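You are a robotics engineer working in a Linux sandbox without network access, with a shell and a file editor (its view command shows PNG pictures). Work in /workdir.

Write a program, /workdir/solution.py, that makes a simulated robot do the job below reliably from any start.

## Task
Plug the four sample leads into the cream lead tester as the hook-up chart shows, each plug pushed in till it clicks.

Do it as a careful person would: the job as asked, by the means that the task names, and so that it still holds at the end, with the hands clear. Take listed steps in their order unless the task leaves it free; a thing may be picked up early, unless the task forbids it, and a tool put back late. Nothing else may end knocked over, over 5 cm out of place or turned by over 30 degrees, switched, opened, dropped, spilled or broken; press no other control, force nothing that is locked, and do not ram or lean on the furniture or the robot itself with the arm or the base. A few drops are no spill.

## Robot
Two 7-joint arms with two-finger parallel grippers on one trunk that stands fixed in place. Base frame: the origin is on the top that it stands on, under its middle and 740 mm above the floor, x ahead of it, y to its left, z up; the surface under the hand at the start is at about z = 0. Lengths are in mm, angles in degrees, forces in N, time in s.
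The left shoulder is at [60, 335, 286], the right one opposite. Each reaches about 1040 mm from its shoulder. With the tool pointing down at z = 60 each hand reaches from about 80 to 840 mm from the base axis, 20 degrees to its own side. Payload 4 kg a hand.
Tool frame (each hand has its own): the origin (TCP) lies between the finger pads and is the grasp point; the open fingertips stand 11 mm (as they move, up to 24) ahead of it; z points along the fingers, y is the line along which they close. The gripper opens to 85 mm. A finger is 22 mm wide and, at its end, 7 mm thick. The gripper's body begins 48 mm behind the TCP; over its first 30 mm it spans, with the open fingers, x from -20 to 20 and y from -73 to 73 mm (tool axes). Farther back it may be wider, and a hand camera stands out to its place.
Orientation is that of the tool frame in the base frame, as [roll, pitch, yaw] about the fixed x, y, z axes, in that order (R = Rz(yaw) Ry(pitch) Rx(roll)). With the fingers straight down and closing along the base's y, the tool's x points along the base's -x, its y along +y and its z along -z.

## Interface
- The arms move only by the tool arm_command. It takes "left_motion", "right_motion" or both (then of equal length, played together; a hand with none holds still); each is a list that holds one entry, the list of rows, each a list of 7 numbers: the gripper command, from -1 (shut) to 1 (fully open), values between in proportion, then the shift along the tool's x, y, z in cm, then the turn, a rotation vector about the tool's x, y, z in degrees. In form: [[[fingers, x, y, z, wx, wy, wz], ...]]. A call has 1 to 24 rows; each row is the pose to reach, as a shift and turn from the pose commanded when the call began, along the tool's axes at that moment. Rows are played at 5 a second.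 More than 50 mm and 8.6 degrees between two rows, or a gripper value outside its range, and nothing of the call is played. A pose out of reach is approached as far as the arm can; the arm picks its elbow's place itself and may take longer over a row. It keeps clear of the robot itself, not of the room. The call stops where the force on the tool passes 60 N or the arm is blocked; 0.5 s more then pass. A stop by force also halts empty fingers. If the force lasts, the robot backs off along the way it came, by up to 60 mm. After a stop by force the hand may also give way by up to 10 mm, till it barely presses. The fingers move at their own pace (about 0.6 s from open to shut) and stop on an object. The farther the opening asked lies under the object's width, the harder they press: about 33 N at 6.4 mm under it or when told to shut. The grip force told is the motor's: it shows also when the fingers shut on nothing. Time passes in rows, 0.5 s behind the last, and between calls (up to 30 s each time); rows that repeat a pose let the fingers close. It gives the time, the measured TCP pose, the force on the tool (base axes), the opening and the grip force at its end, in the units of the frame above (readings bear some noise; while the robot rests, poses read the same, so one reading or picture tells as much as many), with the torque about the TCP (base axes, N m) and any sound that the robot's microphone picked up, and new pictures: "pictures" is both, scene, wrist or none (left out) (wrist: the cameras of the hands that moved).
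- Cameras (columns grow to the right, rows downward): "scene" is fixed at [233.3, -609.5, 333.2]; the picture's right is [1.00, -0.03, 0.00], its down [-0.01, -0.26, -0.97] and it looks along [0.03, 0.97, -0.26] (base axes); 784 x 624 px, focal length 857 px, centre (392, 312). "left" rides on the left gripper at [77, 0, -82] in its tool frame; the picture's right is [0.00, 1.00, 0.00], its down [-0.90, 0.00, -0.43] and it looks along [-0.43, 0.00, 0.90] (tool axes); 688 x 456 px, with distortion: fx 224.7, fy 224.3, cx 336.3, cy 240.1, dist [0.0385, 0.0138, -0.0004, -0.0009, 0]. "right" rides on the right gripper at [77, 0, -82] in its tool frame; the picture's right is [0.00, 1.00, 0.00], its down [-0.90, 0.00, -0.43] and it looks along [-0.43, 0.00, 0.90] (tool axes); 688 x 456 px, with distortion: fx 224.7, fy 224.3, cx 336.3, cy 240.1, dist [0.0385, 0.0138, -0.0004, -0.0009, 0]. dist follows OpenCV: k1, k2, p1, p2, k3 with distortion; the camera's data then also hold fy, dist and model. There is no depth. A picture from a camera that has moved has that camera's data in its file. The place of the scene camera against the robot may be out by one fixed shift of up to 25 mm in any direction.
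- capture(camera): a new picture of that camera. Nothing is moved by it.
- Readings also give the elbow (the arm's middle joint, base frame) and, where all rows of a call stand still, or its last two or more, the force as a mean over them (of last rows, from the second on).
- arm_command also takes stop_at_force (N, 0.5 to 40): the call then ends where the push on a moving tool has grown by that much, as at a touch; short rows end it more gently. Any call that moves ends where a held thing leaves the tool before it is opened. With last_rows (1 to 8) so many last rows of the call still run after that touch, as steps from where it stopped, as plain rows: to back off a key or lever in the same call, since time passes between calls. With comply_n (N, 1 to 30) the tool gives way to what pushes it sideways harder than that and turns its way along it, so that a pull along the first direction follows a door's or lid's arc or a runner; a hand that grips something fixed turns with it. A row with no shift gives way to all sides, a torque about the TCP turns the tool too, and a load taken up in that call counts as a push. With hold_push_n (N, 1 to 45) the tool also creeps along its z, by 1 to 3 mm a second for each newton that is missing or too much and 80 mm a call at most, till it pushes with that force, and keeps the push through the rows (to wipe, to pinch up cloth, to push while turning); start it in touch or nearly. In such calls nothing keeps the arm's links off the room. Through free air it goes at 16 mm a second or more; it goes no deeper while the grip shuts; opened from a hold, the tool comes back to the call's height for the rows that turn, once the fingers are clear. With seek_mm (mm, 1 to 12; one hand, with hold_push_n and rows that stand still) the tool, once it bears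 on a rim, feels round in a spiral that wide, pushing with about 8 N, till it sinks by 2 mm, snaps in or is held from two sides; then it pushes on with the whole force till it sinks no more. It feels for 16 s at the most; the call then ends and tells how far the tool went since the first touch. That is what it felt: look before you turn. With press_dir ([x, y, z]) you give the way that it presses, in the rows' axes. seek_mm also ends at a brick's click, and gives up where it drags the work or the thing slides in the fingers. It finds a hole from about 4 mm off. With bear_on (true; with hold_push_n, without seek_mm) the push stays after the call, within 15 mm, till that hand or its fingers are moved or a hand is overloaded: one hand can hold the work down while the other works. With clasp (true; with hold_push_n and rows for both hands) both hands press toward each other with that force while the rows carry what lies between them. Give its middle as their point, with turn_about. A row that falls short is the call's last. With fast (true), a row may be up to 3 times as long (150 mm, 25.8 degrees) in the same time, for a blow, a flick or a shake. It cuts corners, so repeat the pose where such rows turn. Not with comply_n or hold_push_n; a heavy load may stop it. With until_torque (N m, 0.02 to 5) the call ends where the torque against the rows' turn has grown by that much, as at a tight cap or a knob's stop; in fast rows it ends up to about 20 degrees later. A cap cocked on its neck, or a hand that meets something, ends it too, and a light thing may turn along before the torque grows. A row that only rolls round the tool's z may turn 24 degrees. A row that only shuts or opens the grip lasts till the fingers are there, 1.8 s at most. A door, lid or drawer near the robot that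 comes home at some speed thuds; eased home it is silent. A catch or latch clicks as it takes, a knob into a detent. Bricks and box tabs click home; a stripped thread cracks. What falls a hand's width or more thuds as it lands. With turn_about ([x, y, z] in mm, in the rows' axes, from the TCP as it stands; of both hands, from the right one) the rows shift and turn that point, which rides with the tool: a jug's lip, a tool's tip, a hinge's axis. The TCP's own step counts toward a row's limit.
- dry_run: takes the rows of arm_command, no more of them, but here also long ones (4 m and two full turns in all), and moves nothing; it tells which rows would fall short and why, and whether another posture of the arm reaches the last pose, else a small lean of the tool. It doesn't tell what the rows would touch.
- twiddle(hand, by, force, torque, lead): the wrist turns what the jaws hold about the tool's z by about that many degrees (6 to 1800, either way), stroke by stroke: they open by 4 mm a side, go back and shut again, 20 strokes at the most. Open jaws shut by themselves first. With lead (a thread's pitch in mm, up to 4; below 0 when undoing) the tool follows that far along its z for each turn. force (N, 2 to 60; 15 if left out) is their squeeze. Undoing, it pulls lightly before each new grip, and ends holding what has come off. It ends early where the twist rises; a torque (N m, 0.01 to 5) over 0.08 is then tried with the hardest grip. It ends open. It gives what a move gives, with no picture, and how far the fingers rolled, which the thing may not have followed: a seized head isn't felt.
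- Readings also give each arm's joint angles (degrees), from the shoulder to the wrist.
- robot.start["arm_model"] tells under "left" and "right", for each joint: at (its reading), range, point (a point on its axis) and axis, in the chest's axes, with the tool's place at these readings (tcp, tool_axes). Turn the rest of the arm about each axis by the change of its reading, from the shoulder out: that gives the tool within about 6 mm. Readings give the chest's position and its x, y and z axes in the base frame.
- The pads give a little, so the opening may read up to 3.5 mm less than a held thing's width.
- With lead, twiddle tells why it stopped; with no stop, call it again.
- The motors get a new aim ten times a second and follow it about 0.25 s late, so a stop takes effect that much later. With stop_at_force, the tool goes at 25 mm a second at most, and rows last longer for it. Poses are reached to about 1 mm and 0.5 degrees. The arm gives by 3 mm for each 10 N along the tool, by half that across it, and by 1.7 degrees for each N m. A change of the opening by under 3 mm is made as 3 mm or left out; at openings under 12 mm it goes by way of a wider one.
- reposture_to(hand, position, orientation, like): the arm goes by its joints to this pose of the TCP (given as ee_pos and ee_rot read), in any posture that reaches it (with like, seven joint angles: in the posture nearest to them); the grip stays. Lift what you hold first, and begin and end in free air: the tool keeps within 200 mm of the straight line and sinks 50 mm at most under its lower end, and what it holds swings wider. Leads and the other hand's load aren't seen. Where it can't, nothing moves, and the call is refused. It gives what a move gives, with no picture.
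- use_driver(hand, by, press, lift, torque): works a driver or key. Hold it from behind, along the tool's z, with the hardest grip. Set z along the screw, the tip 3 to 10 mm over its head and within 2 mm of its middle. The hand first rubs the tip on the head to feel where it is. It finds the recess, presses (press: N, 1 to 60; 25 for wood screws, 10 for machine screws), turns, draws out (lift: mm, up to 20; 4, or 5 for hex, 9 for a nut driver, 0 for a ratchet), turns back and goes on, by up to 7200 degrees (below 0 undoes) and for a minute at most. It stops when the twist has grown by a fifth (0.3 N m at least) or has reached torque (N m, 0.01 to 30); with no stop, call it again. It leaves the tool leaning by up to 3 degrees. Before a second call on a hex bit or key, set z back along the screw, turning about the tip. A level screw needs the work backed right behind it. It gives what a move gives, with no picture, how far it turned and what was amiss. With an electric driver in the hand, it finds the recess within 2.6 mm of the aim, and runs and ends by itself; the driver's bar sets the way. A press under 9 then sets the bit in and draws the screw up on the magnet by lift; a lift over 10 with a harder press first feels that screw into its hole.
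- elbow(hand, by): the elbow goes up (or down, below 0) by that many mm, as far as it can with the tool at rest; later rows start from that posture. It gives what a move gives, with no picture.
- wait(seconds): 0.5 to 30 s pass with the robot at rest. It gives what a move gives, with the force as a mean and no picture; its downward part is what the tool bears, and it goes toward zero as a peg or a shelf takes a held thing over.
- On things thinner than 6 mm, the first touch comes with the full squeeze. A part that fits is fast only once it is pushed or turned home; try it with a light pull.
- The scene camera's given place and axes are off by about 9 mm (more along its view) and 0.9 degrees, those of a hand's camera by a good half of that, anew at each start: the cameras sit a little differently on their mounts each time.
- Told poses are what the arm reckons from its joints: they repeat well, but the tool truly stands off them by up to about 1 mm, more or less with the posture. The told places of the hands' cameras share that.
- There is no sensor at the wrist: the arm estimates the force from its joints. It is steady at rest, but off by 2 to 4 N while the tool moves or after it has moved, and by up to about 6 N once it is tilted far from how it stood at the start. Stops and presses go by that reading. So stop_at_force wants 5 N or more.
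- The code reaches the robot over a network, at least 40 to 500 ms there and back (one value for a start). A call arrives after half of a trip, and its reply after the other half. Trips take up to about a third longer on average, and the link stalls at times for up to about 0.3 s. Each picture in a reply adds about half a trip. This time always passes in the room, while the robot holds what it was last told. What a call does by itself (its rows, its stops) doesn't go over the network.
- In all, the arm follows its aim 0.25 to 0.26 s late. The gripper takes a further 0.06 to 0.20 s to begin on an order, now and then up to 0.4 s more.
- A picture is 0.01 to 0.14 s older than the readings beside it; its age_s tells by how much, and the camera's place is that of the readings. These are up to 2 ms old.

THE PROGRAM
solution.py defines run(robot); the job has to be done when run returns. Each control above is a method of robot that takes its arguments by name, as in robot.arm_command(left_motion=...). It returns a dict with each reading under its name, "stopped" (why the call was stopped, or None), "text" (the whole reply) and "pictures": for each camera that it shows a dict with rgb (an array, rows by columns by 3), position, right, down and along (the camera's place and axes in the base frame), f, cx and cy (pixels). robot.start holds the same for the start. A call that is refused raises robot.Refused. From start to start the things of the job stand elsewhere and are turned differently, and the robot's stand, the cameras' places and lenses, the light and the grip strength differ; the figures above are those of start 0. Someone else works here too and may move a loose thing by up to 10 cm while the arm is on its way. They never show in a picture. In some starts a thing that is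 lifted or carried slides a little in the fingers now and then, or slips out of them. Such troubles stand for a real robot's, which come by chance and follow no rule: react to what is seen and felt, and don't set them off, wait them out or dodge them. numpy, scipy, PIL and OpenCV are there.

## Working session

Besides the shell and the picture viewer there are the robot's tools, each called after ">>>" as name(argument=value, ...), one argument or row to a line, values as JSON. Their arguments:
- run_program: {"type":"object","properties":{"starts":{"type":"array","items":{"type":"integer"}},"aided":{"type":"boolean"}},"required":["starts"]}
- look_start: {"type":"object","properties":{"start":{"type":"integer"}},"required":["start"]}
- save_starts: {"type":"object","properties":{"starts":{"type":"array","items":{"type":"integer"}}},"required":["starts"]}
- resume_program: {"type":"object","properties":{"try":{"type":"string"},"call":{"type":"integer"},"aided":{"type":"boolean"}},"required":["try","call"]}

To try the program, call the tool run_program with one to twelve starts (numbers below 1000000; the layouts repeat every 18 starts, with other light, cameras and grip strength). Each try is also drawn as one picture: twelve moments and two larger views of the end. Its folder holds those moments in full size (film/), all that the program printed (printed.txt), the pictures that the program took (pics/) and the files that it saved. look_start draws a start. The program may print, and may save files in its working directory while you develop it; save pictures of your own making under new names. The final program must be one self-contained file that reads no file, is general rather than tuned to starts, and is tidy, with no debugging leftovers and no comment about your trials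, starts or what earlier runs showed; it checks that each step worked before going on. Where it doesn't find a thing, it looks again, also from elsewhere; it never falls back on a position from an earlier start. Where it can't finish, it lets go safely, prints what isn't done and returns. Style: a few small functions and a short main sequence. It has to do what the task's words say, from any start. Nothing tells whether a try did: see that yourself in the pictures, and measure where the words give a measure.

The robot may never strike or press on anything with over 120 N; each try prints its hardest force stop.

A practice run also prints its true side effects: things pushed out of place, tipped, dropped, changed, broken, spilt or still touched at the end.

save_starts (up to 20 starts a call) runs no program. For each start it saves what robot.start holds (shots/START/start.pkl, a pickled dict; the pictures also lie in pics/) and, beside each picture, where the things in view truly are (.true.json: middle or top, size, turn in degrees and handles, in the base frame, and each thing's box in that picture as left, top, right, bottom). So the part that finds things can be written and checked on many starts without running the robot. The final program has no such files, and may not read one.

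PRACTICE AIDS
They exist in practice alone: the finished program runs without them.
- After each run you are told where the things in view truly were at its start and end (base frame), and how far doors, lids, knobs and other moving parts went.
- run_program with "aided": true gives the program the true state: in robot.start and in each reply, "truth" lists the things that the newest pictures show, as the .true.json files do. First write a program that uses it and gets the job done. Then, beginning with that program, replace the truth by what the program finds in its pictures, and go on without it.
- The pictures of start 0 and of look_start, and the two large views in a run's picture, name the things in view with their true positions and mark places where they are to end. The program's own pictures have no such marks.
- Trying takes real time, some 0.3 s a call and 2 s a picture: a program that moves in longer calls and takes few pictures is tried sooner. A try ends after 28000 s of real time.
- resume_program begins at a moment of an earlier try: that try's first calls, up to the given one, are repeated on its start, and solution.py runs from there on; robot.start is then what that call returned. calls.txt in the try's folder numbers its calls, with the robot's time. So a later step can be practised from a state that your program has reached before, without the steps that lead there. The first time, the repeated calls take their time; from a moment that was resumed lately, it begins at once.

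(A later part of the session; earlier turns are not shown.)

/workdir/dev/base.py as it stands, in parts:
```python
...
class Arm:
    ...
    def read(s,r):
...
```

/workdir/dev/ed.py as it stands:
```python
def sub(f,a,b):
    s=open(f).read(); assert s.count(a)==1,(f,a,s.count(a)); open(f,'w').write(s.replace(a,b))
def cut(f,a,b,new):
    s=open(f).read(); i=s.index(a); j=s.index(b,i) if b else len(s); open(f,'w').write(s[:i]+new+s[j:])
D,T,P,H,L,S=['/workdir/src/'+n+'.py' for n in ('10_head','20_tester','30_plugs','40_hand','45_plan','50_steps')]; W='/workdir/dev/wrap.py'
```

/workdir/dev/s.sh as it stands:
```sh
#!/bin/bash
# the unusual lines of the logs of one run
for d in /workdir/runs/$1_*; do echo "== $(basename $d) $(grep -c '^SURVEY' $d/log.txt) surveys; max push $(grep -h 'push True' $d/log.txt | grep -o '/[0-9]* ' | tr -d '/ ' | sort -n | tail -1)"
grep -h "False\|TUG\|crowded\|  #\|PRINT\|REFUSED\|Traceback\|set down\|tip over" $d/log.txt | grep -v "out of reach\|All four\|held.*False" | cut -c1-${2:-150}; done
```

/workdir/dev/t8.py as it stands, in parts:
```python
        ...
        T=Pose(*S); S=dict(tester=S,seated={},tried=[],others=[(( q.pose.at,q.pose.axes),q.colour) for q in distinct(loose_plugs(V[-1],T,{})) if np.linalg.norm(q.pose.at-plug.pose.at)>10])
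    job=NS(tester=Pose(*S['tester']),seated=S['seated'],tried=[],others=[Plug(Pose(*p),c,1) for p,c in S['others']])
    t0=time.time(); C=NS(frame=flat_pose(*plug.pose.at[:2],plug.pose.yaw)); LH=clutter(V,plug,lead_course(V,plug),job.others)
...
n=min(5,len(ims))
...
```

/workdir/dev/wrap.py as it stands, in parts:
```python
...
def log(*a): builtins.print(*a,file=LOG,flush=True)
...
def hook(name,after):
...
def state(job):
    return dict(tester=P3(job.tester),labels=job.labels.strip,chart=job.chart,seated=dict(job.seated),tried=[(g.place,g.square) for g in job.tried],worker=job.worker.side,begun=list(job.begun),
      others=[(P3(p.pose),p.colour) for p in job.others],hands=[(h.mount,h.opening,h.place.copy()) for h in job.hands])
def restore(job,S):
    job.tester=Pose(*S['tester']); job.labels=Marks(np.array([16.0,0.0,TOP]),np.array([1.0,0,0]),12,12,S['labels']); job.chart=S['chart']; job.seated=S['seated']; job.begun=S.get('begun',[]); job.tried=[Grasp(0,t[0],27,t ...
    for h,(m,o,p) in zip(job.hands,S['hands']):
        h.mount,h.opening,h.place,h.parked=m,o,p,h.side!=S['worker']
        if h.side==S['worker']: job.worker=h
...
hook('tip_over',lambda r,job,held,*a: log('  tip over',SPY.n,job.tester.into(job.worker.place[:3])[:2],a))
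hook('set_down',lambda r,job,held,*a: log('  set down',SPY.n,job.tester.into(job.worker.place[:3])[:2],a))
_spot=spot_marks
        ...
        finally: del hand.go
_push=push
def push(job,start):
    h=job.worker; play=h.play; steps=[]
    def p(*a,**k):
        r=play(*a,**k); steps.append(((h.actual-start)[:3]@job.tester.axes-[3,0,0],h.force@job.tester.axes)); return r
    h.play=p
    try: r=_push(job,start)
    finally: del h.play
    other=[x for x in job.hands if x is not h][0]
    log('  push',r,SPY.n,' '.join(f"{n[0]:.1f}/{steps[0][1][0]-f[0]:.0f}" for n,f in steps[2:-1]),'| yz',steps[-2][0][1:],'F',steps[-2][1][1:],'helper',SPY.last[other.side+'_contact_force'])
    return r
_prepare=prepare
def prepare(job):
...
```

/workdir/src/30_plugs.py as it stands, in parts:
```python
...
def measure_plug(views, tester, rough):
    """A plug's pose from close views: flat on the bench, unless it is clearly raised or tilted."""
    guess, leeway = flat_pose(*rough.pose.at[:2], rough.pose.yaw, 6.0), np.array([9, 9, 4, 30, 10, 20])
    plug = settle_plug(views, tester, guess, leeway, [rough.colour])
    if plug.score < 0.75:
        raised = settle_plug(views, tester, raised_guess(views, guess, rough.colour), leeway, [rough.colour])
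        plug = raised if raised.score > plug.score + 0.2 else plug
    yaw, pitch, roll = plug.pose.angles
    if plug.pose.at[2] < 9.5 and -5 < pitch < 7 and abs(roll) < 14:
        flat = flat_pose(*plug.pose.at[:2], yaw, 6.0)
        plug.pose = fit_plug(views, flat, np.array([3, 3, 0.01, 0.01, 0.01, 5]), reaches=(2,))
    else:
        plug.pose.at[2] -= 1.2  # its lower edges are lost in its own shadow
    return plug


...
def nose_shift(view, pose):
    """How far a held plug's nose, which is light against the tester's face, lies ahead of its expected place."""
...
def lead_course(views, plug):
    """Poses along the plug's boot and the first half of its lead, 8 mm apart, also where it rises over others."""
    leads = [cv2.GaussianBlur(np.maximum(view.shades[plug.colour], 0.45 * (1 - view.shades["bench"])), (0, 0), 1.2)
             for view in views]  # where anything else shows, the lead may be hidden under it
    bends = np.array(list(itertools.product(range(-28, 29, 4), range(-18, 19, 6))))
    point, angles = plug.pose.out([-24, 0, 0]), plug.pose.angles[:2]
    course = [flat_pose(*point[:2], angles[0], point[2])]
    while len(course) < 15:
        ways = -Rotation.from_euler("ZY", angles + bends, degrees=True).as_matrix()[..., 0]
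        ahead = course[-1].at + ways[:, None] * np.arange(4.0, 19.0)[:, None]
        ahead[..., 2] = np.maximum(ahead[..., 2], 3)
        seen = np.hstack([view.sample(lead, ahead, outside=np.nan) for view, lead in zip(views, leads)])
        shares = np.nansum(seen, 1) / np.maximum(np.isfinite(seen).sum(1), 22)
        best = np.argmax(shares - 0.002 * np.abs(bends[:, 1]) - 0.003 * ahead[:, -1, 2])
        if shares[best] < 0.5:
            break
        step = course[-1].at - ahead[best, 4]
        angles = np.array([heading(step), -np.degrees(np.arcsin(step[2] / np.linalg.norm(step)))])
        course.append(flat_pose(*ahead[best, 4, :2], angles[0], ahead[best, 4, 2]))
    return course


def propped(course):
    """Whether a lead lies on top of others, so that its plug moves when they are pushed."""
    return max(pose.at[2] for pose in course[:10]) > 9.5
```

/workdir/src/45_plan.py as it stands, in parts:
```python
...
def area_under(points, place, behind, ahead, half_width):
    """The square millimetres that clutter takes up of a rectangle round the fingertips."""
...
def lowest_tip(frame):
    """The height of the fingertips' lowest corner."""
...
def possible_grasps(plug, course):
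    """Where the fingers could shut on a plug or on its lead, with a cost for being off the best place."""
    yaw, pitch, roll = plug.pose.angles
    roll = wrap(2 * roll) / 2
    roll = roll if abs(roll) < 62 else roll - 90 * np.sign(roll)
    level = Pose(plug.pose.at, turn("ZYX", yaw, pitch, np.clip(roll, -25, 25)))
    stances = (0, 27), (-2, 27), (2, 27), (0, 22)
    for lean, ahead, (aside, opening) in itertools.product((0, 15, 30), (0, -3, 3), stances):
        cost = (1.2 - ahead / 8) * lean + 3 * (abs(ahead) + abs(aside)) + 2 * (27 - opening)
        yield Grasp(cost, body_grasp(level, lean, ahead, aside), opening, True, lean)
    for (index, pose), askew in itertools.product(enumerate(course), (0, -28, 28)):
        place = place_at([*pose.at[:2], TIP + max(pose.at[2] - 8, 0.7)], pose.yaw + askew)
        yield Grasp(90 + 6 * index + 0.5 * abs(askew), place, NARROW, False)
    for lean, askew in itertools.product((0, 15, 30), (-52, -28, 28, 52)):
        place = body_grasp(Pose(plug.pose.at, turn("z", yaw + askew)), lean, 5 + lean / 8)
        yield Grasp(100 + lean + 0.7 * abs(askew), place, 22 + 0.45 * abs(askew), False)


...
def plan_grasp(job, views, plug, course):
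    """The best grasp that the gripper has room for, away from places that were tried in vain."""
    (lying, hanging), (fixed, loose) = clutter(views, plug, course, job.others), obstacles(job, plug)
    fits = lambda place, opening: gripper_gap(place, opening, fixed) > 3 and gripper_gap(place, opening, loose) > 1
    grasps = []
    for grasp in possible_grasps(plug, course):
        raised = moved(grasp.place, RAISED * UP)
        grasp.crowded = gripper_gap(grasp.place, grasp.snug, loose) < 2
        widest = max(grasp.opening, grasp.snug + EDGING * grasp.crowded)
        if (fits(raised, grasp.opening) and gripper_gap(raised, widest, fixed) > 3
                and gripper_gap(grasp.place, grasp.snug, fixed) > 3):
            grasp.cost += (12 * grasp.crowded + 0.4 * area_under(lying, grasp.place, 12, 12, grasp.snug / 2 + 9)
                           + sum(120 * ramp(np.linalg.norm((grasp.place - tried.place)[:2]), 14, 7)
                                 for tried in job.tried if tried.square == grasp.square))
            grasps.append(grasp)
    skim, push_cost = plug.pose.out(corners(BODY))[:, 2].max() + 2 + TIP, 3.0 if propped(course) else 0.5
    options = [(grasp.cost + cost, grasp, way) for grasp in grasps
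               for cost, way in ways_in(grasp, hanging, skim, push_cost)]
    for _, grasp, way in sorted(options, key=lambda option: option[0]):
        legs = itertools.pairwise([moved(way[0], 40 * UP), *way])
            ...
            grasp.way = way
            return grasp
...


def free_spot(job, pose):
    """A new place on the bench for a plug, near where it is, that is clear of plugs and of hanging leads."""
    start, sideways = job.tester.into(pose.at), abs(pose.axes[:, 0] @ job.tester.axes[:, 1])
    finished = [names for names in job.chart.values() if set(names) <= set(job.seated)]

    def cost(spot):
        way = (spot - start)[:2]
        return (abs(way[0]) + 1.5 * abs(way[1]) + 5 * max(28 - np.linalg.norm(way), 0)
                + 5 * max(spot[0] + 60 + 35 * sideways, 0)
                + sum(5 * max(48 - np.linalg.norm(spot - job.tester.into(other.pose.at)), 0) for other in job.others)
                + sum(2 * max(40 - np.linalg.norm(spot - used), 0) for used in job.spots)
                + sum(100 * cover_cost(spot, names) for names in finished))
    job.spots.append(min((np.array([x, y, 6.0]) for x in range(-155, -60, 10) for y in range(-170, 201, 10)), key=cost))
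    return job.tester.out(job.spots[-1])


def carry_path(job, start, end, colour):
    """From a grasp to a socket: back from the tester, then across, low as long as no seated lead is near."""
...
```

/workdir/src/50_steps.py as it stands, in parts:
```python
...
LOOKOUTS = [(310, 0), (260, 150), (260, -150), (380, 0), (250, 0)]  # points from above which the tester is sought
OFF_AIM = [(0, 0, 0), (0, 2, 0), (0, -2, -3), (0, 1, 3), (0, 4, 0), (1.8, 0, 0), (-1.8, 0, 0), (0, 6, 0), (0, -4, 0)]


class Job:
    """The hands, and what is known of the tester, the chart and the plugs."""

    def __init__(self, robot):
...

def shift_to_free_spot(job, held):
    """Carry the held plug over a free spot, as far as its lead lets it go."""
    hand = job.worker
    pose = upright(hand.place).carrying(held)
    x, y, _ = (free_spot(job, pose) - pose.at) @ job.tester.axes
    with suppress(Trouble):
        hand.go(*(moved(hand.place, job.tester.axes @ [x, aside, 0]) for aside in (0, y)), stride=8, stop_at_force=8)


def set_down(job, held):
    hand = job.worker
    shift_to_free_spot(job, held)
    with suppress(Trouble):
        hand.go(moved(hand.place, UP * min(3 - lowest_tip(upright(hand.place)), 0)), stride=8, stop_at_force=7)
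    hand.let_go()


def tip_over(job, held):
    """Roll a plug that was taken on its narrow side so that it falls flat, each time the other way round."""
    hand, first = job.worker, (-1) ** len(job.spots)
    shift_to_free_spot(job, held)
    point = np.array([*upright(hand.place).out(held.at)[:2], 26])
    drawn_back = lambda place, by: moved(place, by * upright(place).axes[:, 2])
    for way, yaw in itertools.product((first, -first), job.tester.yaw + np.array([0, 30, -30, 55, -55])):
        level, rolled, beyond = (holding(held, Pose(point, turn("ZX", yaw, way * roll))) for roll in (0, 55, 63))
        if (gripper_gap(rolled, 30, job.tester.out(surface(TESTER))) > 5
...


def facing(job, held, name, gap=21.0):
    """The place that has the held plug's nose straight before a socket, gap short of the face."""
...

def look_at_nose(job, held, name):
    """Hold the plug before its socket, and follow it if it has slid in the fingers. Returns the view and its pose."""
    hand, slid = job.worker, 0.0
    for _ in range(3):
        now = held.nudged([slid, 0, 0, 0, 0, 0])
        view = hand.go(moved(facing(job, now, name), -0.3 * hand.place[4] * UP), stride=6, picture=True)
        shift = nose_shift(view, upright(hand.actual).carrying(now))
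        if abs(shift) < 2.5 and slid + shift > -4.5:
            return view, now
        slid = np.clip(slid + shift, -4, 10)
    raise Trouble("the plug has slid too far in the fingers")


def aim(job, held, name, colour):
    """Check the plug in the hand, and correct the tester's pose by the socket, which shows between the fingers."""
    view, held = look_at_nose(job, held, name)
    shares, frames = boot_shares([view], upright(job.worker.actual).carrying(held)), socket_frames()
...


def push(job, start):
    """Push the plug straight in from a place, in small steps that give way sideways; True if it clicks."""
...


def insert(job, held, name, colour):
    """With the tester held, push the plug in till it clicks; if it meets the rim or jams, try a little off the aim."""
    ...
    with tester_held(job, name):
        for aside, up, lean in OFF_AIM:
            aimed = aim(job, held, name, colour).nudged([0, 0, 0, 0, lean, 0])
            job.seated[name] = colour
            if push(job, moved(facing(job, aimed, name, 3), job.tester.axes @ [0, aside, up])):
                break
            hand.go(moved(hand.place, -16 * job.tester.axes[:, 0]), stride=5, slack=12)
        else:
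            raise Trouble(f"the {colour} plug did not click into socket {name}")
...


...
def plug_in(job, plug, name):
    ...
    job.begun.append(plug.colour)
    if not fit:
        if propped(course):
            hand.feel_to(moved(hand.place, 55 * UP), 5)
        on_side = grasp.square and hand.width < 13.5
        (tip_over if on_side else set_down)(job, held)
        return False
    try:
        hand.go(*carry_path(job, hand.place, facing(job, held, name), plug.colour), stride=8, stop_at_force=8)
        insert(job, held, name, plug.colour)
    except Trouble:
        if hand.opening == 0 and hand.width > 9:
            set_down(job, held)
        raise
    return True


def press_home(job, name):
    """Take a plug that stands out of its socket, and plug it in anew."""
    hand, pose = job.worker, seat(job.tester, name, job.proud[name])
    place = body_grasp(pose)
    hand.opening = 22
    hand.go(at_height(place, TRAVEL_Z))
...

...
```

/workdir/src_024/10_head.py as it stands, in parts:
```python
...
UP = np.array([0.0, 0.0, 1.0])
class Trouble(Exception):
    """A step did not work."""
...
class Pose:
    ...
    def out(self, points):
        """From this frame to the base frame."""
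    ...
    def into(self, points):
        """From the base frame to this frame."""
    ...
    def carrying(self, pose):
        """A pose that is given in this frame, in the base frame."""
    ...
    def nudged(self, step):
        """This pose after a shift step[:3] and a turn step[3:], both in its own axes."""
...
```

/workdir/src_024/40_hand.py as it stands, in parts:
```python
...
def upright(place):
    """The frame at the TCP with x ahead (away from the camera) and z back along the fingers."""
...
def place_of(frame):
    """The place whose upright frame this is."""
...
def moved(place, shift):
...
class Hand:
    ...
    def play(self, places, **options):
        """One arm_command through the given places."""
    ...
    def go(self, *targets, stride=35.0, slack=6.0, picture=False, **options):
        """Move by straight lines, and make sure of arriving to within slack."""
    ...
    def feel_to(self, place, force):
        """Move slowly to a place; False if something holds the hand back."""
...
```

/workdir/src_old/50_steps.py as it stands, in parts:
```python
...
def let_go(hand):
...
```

```bash
cd /workdir && cp -r src src_027 && cat > /tmp/e.py <<'EOF'
exec(open('dev/ed.py').read())
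# flat or tilted
sub(P,'''    if plug.pose.at[2] < 9.5 and -5 < pitch < 7 and abs(roll) < 14:
''','''    if plug.pose.at[2] < 9.5 and -5 < pitch < (4 if propped(lead_course(views, plug)) else 12) and abs(roll) < 14:
''')
sub(P,'while len(course) < 15:','while len(course) < 18:')
sub(P,'''    return max(pose.at[2] for pose in course[:10]) > 9.5
''','''    return any(pose.at[2] > 9.5 for pose in course[3:10])
''')
# snags
sub(L,'enumerate(course), (0, -28, 28))','enumerate(course[:15]), (0, -28, 28))')
sub(L,'''    grasps = []
''','''    snags = np.concatenate([lying, hanging]) if propped(course) else lying  # leads that could hook over the plug
    snag_cost = 0.0 if not job.seated else 3.5 if len(job.spots) < 2 else 0.5
    grasps = []
''')
sub(L,'''                           + sum(120 *''','''                           + snag_cost * min(area_under(snags, grasp.place, 42, 0, 14), 50)
                           + sum(120 *''')
sub(L,'''        return (abs(way[0]) + 1.5 * abs(way[1]) + 5 * max(28 - np.linalg.norm(way), 0)
''','''        return (abs(way[0]) + 1.5 * abs(way[1]) + 5 * max(28 - np.linalg.norm(way), 0)
                + 2 * max(45 + way @ nose[:2], 0)
''')
sub(L,'''    start, sideways = job.tester.into(pose.at), abs(pose.axes[:, 0] @ job.tester.axes[:, 1])
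''','''    start, nose = job.tester.into(pose.at), pose.axes[:, 0] @ job.tester.axes
''')
sub(L,'35 * sideways','35 * abs(nose[1])')
sub(L,'range(-155, -60, 10)','range(-175, -60, 10)')
sub(L,'''near where it is, that is clear''','''a little back along its lead, that is clear''')
cut(S,'def shift_to_free_spot','def tip_over','''def shift_to_free_spot(job, held):
    """Carry the held plug away from the tester and over a free spot, as far as its lead lets it go."""
    hand = job.worker
    pose = upright(hand.place).carrying(held)
    away = job.tester.axes[:, 0] * min(-55 - job.tester.into(pose.at)[0], 0)
    shifts = away, (free_spot(job, pose) - pose.at) * [1, 1, 0]
    with suppress(Trouble):
        hand.go(*(moved(hand.place, shift) for shift in shifts), stride=8, stop_at_force=8)


def set_down(hand):
    with suppress(Trouble):
        hand.go(moved(hand.place, UP * min(3 - lowest_tip(upright(hand.place)), 0)), stride=8, stop_at_force=7)
    hand.let_go()


def put_back(hand, path):
    """Take the held plug back along the path by which it came, so that its lead does not cross others anew."""
    reached = np.argmin([np.linalg.norm((place - hand.place)[:3]) for place in path])
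    with suppress(Trouble):
        hand.go(*path[max(reached - 1, 0)::-1], stride=8, stop_at_force=8)
    set_down(hand)


''')
sub(S,'''    hand, first = job.worker, (-1) ** len(job.spots)
    shift_to_free_spot(job, held)
''','''    hand, first = job.worker, -(-1) ** len(job.spots)
''')
cut(S,'''    if not fit:
        if propped''','def press_home','''    if not fit:
        if propped(course):
            hand.feel_to(moved(hand.place, 55 * UP), 5)
        shift_to_free_spot(job, held)
        if grasp.square and hand.width < 13.5:
            tip_over(job, held)
        else:
            set_down(hand)
        return False
    path = carry_path(job, hand.place, facing(job, held, name), plug.colour)
    try:
        hand.go(*path, stride=8, stop_at_force=8)
        insert(job, held, name, plug.colour)
    except Trouble:
        if hand.opening == 0 and hand.width > 9:
            put_back(hand, path)
        raise
    return True


''')
cut(S,'def look_at_nose','def aim(','''def look_at_nose(job, held, name):
    """Hold the plug before its socket, and follow it if it has slid in the fingers. Returns the view and its pose."""
    hand, slid, lean = job.worker, 0.0, job.worker.place[4]
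    for _ in range(3):
        now = held.nudged([slid, 0, 0, 0, 0, 0])
        view = hand.go(moved(facing(job, now, name), -0.45 * lean * UP), stride=6, picture=True)
        shift = nose_shift(view, upright(hand.actual).carrying(now))
        if abs(shift) < 2.5 + lean / 10 and slid + shift > -4.5 - lean / 20:
            return view, now
        if lean > 22:  # from so low a camera, a slide cannot be told from a change of height
            break
        slid = np.clip(slid + shift, -4, 10)
    raise Trouble("the plug has slid too far in the fingers")


''')
cut(S,'def push(','def insert(','''def rocking(place):
    """Places that rock the hand back and forth about the fingertips, which straightens a plug that jams."""
    pivots = [upright(place).nudged([0, 0, -19, 0, -angle, 0]) for angle in (4, 8, 8, 4, 0)]
    return [place_of(pivot.nudged([0, 0, 19, 0, 0, 0])) for pivot in pivots]


def push(job, start):
    """Push the plug straight in from a place, in small steps that give way sideways; True if it clicks."""
    hand, axes = job.worker, job.tester.axes
    hand.go(moved(start, -2 * axes[:, 0]), stride=10, slack=12)
    rest, force, depth, rocked = hand.force, np.zeros(3), -3.0, False
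    hand.go(start + 0.8 * (hand.place - hand.actual), slack=12)
    for _ in range(16):
        if -force[0] > 18 and not rocked:
            reply, rocked = hand.play(rocking(hand.place)), True
        else:
            target = moved(hand.place, axes @ [4.5, *(0.2 * force[1:])])
            target[3:] += 0.7 * (start - hand.actual)[3:]
            reply = hand.play([(hand.place + target) / 2, target, target, target])
        force, before, depth = (hand.force - rest) @ axes, depth, (hand.actual - start)[:3] @ axes[:, 0] - 3
        on_rim = depth < min(before + 0.4, 1.6)
        if "snap" in reply["text"] or reply["stopped"] or -force[0] > (14 if on_rim else 38) or depth > 16:
            break
    easing = hand.play([(hand.place + hand.actual) / 2, hand.actual, hand.actual])
    if "snap" in reply["text"] + easing["text"]:
        return True
    hand.go(moved(hand.place, -16 * axes[:, 0]), stride=5, slack=12)
    if reply["stopped"] or depth > 16:
        raise Trouble("the plug was pushed all the way without a click")
    return False


''')
sub(S,'''        for aside, up, lean in OFF_AIM:
            aimed = aim(job, held, name, colour).nudged([0, 0, 0, 0, lean, 0])
''','''        for aside, up in ((0, 0), (0, 2), (0, -2), (1.8, 0.5), (-1.8, 0.5), (0, 4), (0, -4)):
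            aimed = aim(job, held, name, colour)
''')
sub(S,'''            hand.go(moved(hand.place, -16 * job.tester.axes[:, 0]), stride=5, slack=12)
''','')
cut(S,'OFF_AIM = ','\n\nclass Job','')
sub(W,"hook('set_down',lambda r,job,held,*a: log('  set down',SPY.n,job.tester.into(job.worker.place[:3])[:2],a))","hook('shift_to_free_spot',lambda r,job,held: log('  shifted',SPY.n,job.tester.into(upright(job.worker.place).out(held.at))[:2],'spot',job.spots[-1][:2]))\nhook('put_back',lambda r,*a: log('  put back',SPY.n))")
cut(W,'_push=push','_prepare=','''_push=push
def push(job,start):
    h=job.worker; play=h.play; steps=[]; r=False
    def p(*a,**k):
        r=play(*a,**k); steps.append(((h.actual-start)[:3]@job.tester.axes-[3,0,0],h.force@job.tester.axes,len(a[0]))); return r
    h.play=p
    try: r=_push(job,start); return r
    finally:
        del h.play
        other=[x for x in job.hands if x is not h][0]; end=-1 if r else -2
        if len(steps)>3: log('  push',r,SPY.n,' '.join(f"{'ROCK'*(k==5)}{n[0]:.1f}/{steps[0][1][0]-f[0]:.0f}" for n,f,k in steps[2:end]),'| yz',steps[0][0][1:],steps[1][0][1:],steps[end-1][0][1:],'helper',SPY.last[other.side+'_contact_force'])
''')
sub(W,"job.begun=S.get('begun',[]);","job.begun=S.get('begun',[]); job.spots=S.get('spots',[]);")
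sub(W,"begun=list(job.begun),","begun=list(job.begun),spots=list(job.spots),")
sub('dev/t8.py','tried=[],others=[Plug','spots=[],tried=[],others=[Plug')
sub('dev/s.sh','set down','shifted\\|put back\\|ROCK\\|SLID')
EOF
python3 /tmp/e.py; sed -n 1,8p src/50_steps.py; python3 dev/t8.py runs/027_start61:2,6,7,8,10,11 runs/027_start77:3,4,5,9 runs/022_start32:6 runs/027_start59:3,4 runs/027_start70:3 runs/024_start51:6
```

```text
# ---------------------------------------------------------------- the steps of the job

LOOKOUTS = [(310, 0), (260, 150), (260, -150), (380, 0), (250, 0)]  # points from above which the tester is sought


class Job:
    """The hands, and what is known of the tester, the chart and the plugs."""

2 yellow SQ False 0 [-11.6  -7.5   4.4] 0.7; 6 white SQ False 5 [77.9  0.   0. ] 0.6; 7 white SQ False 31 [80.3  0.   0. ] 0.6; 8 white TUG False 141 [73.1  0.   0. ] 0.6; 10 white TUG False 138 [59.6  0.   0. ] 0.6; 11 white TUG False 150 [51.  0.  0.] 0.7; 3 yellow TUG False 116 [-72.2   0.    0. ] 0.7; 4 yellow TUG False 121 [-63.8   0.    0. ] 0.7; 5 red TUG False 114 [32.6  0.   0. ] 0.7; 9 red TUG False 150 [-63.1   0.    0. ] 0.8; 6 yellow TUG False 156 [0.2 0.  0. ] 0.8; 3 yellow TUG False 110 [-72.3   0.    0. ] 0.7; 4 red TUG False 114 [32.6  0.   0. ] 0.7; 3 yellow TUG False 143 [-15.7   0.    0. ] 0.7; 6 red TUG False 171 [84.2  0.   0. ] 0.7; 
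```

```bash
cd /workdir && ls && cat mk.sh && wc -l src/*.py && cat src/10_head.py src/20_tester.py
```

```text
__pycache__
dev
mk.sh
pics
runs
shots
solution.py
src
src_022
src_024
src_027
src_old
start0
v
#!/bin/bash
# mk.sh [run call [python]]: development build;  mk.sh final: the program alone
cd /workdir
if [ "$1" = final ]; then cat src/*.py > solution.py
else { cat src/*.py; echo; [ -n "$1" ] && echo "RESUME=('$1',$2)"; echo "$3"; cat dev/wrap.py; } > solution.py; fi
python3 -m py_compile solution.py && python3 -m pyflakes solution.py 2>/dev/null | head
  176 src/10_head.py
  179 src/20_tester.py
  227 src/30_plugs.py
  158 src/40_hand.py
  206 src/45_plan.py
  412 src/50_steps.py
 1358 total
"""Plug four leads into the lead tester as its hook-up chart shows.

Lengths are in mm, angles in degrees. The tester's frame has its origin on the bench under the
middle of the socket face, x into the tester and y toward socket 1. A plug's frame has its origin
in the middle of the plug's body, x toward the nose and y across the wide side.
"""
import itertools
from collections import Counter
from contextlib import contextmanager, suppress
from dataclasses import dataclass
from functools import cached_property, partial

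import cv2
import numpy as np
from scipy.optimize import least_squares, linear_sum_assignment
from scipy.spatial.transform import Rotation

TESTER = np.array([[0.0, -165.0, 0.0], [90.0, 165.0, 80.0]])  # a box is given by two opposite corners
TOP = TESTER[1, 2]
SOCKET_Y = dict(zip("1234ABCD", (141.0, 105.0, 69.0, 33.0, -33.0, -69.0, -105.0, -141.0)))
SOCKET_Z = 45.0
STRIP_YS = np.arange(-156, 156.1, 0.5)
COLOURS = ("red", "yellow", "black", "white")
BODY = np.array([[-10.0, -7.5, -6.0], [10.0, 7.5, 6.0]])
NOSE = np.array([[10.0, -5.5, -4.0], [18.5, 5.5, 4.0]])
BOOT = np.array([[-21.0, -3.5, -3.5], [-10.0, 3.5, 3.5]])
UP = np.array([0.0, 0.0, 1.0])


class Trouble(Exception):
    """A step did not work."""


def first_success(step, choices):
    """The result of a step with the first choice of arguments for which it works."""
    for choice in choices[:-1]:
        with suppress(Trouble):
            return step(*choice)
    return step(*choices[-1])


# ---------------------------------------------------------------- geometry

def turn(axes, *angles):
    return Rotation.from_euler(axes, angles if len(angles) > 1 else angles[0], degrees=True).as_matrix()


def wrap(angle):
    return (angle + 180.0) % 360.0 - 180.0


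def heading(vector):
    return np.degrees(np.arctan2(vector[1], vector[0]))


def ramp(values, zero, one):
    return np.clip((values - zero) / (one - zero), 0, 1).astype(np.float32)


def corners(box):
    return np.array(list(itertools.product(*np.transpose(box))))


def surface(box):
    """Points all over a box, about 5 mm apart."""
    points = np.stack(np.meshgrid(*[np.linspace(low, high, int((high - low) / 5) + 2) for low, high in box.T]), -1)
    return points[((points == box[0]) | (points == box[1])).any(-1)]


def grid(origin, across, down, columns, rows):
    """The points origin + column * across + row * down, as an array of rows by columns by 3."""
    return (np.asarray(origin, float) + np.multiply.outer(columns, np.asarray(across, float))[None]
            + np.multiply.outer(rows, np.asarray(down, float))[:, None])


@dataclass
class Pose:
    at: np.ndarray
    axes: np.ndarray

    @property
    def yaw(self):
        return heading(self.axes[:, 0])

    @property
    def angles(self):
        """Yaw, pitch and roll."""
        return Rotation.from_matrix(self.axes).as_euler("ZYX", degrees=True)

    def out(self, points):
        """From this frame to the base frame."""
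        return np.asarray(points, float) @ self.axes.T + self.at

    def into(self, points):
        """From the base frame to this frame."""
        return (np.asarray(points, float) - self.at) @ self.axes

    def carrying(self, pose):
        """A pose that is given in this frame, in the base frame."""
        return Pose(self.out(pose.at), self.axes @ pose.axes)

    def nudged(self, step):
        """This pose after a shift step[:3] and a turn step[3:], both in its own axes."""
        return Pose(self.out(step[:3]), self.axes @ Rotation.from_rotvec(np.radians(step[3:])).as_matrix())


def flat_pose(x, y, yaw, z=0.0):
    return Pose(np.array([x, y, z], float), turn("z", yaw))


class View:
    """A hand camera's picture; mount is the correction to the camera's told pose."""

    def __init__(self, picture, mount=np.zeros(6)):
        self.picture, self.mount = picture, mount
        self.rgb = picture["rgb"].astype(np.float32)
        axes = np.array([picture["right"], picture["down"], picture["along"]], float).T
        self.told = Pose(np.array(picture["position"], float), Rotation.from_matrix(axes).as_matrix())
        self.pose = self.told.nudged(mount)
        self.focal = np.array([picture["f"], picture.get("fy", picture["f"])])
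        self.centre = np.array([picture["cx"], picture["cy"]]) - 0.5  # counted from the first pixel's middle
        self.dist = np.array(picture.get("dist", np.zeros(5)), float)

    def project(self, points, pose=None):
        local = (pose or self.pose).into(points)
        x, y = np.moveaxis(local[..., :2] / np.maximum(local[..., 2:], 1.0), -1, 0).clip(-2.5, 2.5)
        k1, k2, p1, p2, k3 = self.dist
        r2 = x * x + y * y
        radial = 1 + r2 * (k1 + r2 * (k2 + r2 * k3))
        bent = np.stack([x * radial + 2 * p1 * x * y + p2 * (r2 + 2 * x * x),
                         y * radial + 2 * p2 * x * y + p1 * (r2 + 2 * y * y)], -1)
        return bent * self.focal + self.centre

    def sample(self, image, points, outside=0.0):
        """The image's values where a 2-D array of points shows in it."""
        pixels = self.project(points).astype(np.float32)
        return cv2.remap(image, pixels, None, cv2.INTER_LINEAR, borderValue=(outside,) * 3)

    def silhouette(self, pose, boxes):
        """The pixels that boxes in the given frame cover."""
        mask = np.zeros(self.rgb.shape[:2], np.uint8)
        for box in boxes:
            pixels = np.round(self.project(pose.out(corners(box))) * 16).astype(np.int32)
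            cv2.fillConvexPoly(mask, cv2.convexHull(pixels), 1, shift=4)
        return mask

    @cached_property
    def shades(self):
        """How much each pixel looks like each lead's colour, like the blue bench, and like it alone (0 to 1)."""
        red, green, blue = np.moveaxis(cv2.GaussianBlur(self.rgb, (0, 0), 0.6) + 1, -1, 0)
        bluish = (blue > 1.3 * red) & (blue > 70)
        if not bluish.any():
            raise Trouble("the bench is not in view")
        level, tint = np.median(green[bluish]), np.median((red / blue)[bluish])
        grey = ramp(red / blue, tint + 0.04, 0.96)
        warm = ramp(blue / red, 0.8, 0.6)
        bright = ramp(green / level, 0.55, 0.8)
        reddish = ramp(green / red, 0.68, 0.52)
        bench = (1 - grey) * ramp(blue / green, 0.95, 1.08) * ramp(green / level, 0.2, 0.35)
        nearby = cv2.medianBlur(np.uint8(200 * np.clip(red / blue, tint - 0.08, tint + 0.08)), 41) / 200
        return {"white": grey * bright * (1 - warm), "black": ramp(red / blue, 0.6, 0.8) * (1 - bright) * (1 - warm),
                "red": warm * reddish, "yellow": warm * (1 - reddish),
                "bench": bench, "bare": bench * ramp(red / blue - nearby, 0.16, 0.06)}


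def best_match(image, template):
    """The best normalised correlation, and its offset (column, row) from the image's middle."""
    scores = cv2.matchTemplate(image.astype(np.float32), template.astype(np.float32), cv2.TM_CCOEFF_NORMED)
    row, column = np.unravel_index(scores.argmax(), scores.shape)
    if not (0 < row < scores.shape[0] - 1 and 0 < column < scores.shape[1] - 1):
        return 0.0, np.zeros(2)
    lines = scores[row, column - 1:column + 2], scores[row - 1:row + 2, column]
    fine = [0.5 * (a - c) / min(a - 2 * b + c, -1e-9) for a, b, c in lines]
    return scores[row, column], np.array([column, row]) + fine - (np.array(scores.shape[::-1]) - 1) / 2


# ---------------------------------------------------------------- the tester

def seat(tester, name, gap=0.0):
    """The pose of a plug in a socket, its body gap short of the face."""
    return Pose(tester.out([-BODY[1, 0] - gap, SOCKET_Y[name], SOCKET_Z]), tester.axes)


@dataclass
class Marks:
    """A picture of a strip along the tester that has one mark for each socket."""
    middle: np.ndarray
    upward: np.ndarray
    half_height: float
    reach: float  # how far from its expected place a mark is looked for
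    strip: np.ndarray = None

    def seen(self, view, tester, half_width, y=0.0, margin=0.0):
        """A stretch of the strip as seen from straight ahead, in the red channel."""
        steps = lambda half: np.arange(-half - margin, half + margin + 0.1, 0.5)
        points = grid(self.middle, [0, 1, 0], self.upward, y + steps(half_width), steps(self.half_height))
        return view.sample(view.rgb[..., 0], tester.out(points))

    def of(self, name):
        return self.strip[:, abs(STRIP_YS - SOCKET_Y[name]) <= 13]

    def point(self, name):
        return self.middle + [0, SOCKET_Y[name], 0]

    def shift(self, offset):
        """An offset in the strip's pixels as a shift in the tester's frame."""
        return 0.5 * (offset[1] * self.upward + [0, offset[0], 0])


def socket_frames():
    """The light frames round the empty sockets."""
    y = np.abs(STRIP_YS[:, None] - list(SOCKET_Y.values())).min(1)[None]
    z = np.abs(np.arange(-11, 11.1, 0.5))[:, None]
    inside = lambda half_y, half_z: np.clip(0.5 - np.maximum(y - half_y, z - half_z), 0, 1)
    return Marks(SOCKET_Z * UP, UP, 11, 6, inside(10.0, 8.5) - inside(6.5, 5.0))


def top_labels(view, tester):
    """The sockets' labels on the tester's top, which no plug will hide."""
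    labels = Marks(np.array([16.0, 0.0, TOP]), np.array([1.0, 0.0, 0.0]), 12, 12)
    labels.strip = labels.seen(view, tester, STRIP_YS[-1])
    return labels


def find_tester(view):
    """A rough pose of the tester from its cream top, with its dark face in front and bench at the ends, or None."""
    depth, width, height = np.ptp(TESTER, axis=0)
    step = 3.0
    xs, ys = np.arange(150, 650, step), np.arange(-480, 480, step)
    plane = grid(UP * height, [0, 1, 0], [1, 0, 0], ys, xs)
    red, _, blue = np.moveaxis(view.sample(view.rgb, plane), -1, 0)
    cream = (red > 0.75 * blue) * ramp(red / np.percentile(red, 97), 0.3, 0.7)
    bench = view.sample(view.shades["bench"], plane)
    offsets = grid([0, 0, 0], [0, 1, 0], [1, 0, 0], np.arange(-70, 71) * step, np.arange(-50, 51) * step)
    mean = lambda image, part: cv2.filter2D(image, -1, part / part.sum(), borderType=cv2.BORDER_CONSTANT)
    found = []
    for yaw in np.arange(-24.0, 25.0, 2.0):
        x, y, _ = np.moveaxis(offsets @ turn("z", yaw), -1, 0)
        across, along = (x > 0) & (x < depth), abs(y) < width / 2
        score = (mean(cream, across & along) - mean(cream, (x > -12) & (x <= 0) & along)
                 + mean(bench, across & ~along & (abs(y) < width / 2 + 15)))
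        row, column = np.unravel_index(score.argmax(), score.shape)
        found.append((score.max(), xs[row], ys[column], yaw))
    score, *place = max(found)
    return flat_pose(*place) if score > 1.2 else None


def align_marks(view, tester, marks):
    """The pose near a rough one in which the whole strip fits this one picture best."""
    fits = []
    for x, yaw in itertools.product(range(-30, 31, 6), (-4, -2, 0, 2, 4)):
        pose = tester.nudged([x, 0, 0, 0, 0, yaw])
        score, offset = best_match(marks.seen(view, pose, STRIP_YS[-1], margin=20), marks.strip)
        fits.append((score, Pose(pose.out(marks.shift(offset)), pose.axes)))
    return max(fits, key=lambda fit: fit[0])[1]


def spot_marks(view, tester, marks, least=0.74):
    """The pixel of each mark that shows near its expected place."""
    spots = {}
    for name, y in SOCKET_Y.items():
        score, offset = best_match(marks.seen(view, tester, 13, y, marks.reach), marks.of(name))
        if score > least:
            spots[name] = view.project(tester.out(marks.point(name) + marks.shift(offset)))
    return spots


def fit_tester(views, tester, marks, rough=False, calibrate=False):
    """The tester's pose from its marks, and the camera's mount, which is fitted too with calibrate."""
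    mount = views[0].mount
    for near in (not rough, True, True):
        spots = [spot_marks(view, tester if near else align_marks(view, tester, marks), marks) for view in views]
        if min(map(len, spots)) < 2 or sum(map(len, spots)) < 4 * len(views):
            raise Trouble("too few sockets are in view")

        def misses(values):
            pose, errors = flat_pose(*values[:3]), []
            for view, seen in zip(views, spots):
                camera = view.told.nudged(values[3:]) if calibrate else view.pose
                errors += [view.project(pose.out(marks.point(name)), camera) - pixel for name, pixel in seen.items()]
            return np.concatenate([np.ravel(errors), values[3:] / [16, 16, 16, 2, 2, 2] if calibrate else []])

        fit = least_squares(misses, [*tester.at[:2], tester.yaw, *(mount if calibrate else [])], loss="soft_l1")
        tester = flat_pose(*fit.x[:3])
        if calibrate:
            mount = fit.x[3:]
            views = [View(view.picture, mount) for view in views]
    if np.median(np.abs(fit.fun)) > 1.0:
        raise Trouble("the sockets do not fit the tester's shape")
    return tester, mount


# ---------------------------------------------------------------- the chart

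def glyph(ink):
    """The largest mark near the middle of a patch, cut out and brought to a standard size."""
    ink = cv2.normalize(ink.astype(np.float32), None, 0, 1, cv2.NORM_MINMAX)
    _, _, stats, middles = cv2.connectedComponentsWithStats((ink > 0.55).astype(np.uint8))
    if len(stats) < 2:
        return np.zeros(16 * 20)
    off_middle = np.linalg.norm(middles / ink.shape[::-1] - 0.5, axis=1)
    x, y, width, height, _ = stats[1 + (stats[:, 4] * np.exp(-20 * off_middle ** 2))[1:].argmax()]
    cut = cv2.GaussianBlur(cv2.resize(ink[y:y + height, x:x + width], (16, 20)), (0, 0), 0.8).ravel()
    return (cut - cut.mean()) / (np.linalg.norm(cut - cut.mean()) + 1e-9)


def bar_ends(mask):
    """The left and right end of each long, thin and about level patch in a mask."""
    solid = cv2.morphologyEx(mask.astype(np.uint8), cv2.MORPH_OPEN, np.ones((3, 9), np.uint8))
    count, patches, stats, _ = cv2.connectedComponentsWithStats(solid)
    ends = []
    for index in range(1, count):
        left, _, length, height, area = stats[index]
        if 100 < length < 280 and height < 0.3 * length and 0.025 < area / length ** 2 < 0.09:
            rows, columns = np.nonzero(patches == index)
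            line = np.polyfit(columns, rows, 1)
            ends.append(np.array([[x, np.polyval(line, x)] for x in (left, left + length)]))
    return ends


def chart_reading(view, front, labels):
    """How clear the chart is if it faces as the given pose does, and the sockets named beside each lead's bar."""
    plane = grid(front.at, -front.axes[:, 1], front.axes @ [-0.3, 0, -0.95], np.arange(-420, 420), np.arange(-170, 170))
    red, green, blue = np.moveaxis(view.sample(view.rgb, plane) + 1, -1, 0)
    paper = cv2.morphologyEx(green, cv2.MORPH_CLOSE, np.ones((25, 25), np.uint8))
    masks = {"red": (green < 0.6 * red) & (blue < 0.7 * red), "yellow": (green > 0.7 * red) & (blue < 0.6 * green),
             "black": (red < 0.5 * paper) & (green < 0.5 * paper) & (paper > 80)}
    bars = {colour: bar_ends(mask) for colour, mask in masks.items()}
    bars = {colour: [ends for ends in found for other in bars["red"][:1] if (np.abs(ends - other) < [25, 130]).all()]
            for colour, found in bars.items()}
    if any(len(found) != 1 for found in bars.values()):
        return 0.0, {}
    chart, clearness = {colour: [] for colour in COLOURS}, 1.0
    for names, along in (("1234", -0.26), ("ABCD", 1.25)):
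        scores = np.zeros((4, 4))  # the white lead gets the socket that is left over
        for colour, [(left, right)] in bars.items():
            size = int(0.11 * (right - left)[0]) * 2
            written = glyph(-cv2.getRectSubPix(green, (size, size), tuple(left + along * (right - left))))
            scores[COLOURS.index(colour)] = [written @ glyph(-labels.of(name)[::-1, ::-1]) for name in names]
        for row, column in zip(*linear_sum_assignment(-scores)):
            chart[COLOURS[row]].append(names[column])
            if COLOURS[row] in bars:
                clearness = min(clearness, scores[row, column] * (scores[row].argmax() == column))
    return clearness, chart


def read_chart(view, tester, labels):
    """The two sockets of each lead, from the chart that stands behind the tester."""
    readings = [chart_reading(view, tester.nudged([235, 0, 190, 0, 0, yaw]), labels) for yaw in range(-32, 33, 8)]
    clearness, chart = max(readings, key=lambda reading: reading[0])
    if clearness < 0.6:
        raise Trouble("the chart could not be read")
    return chart
```

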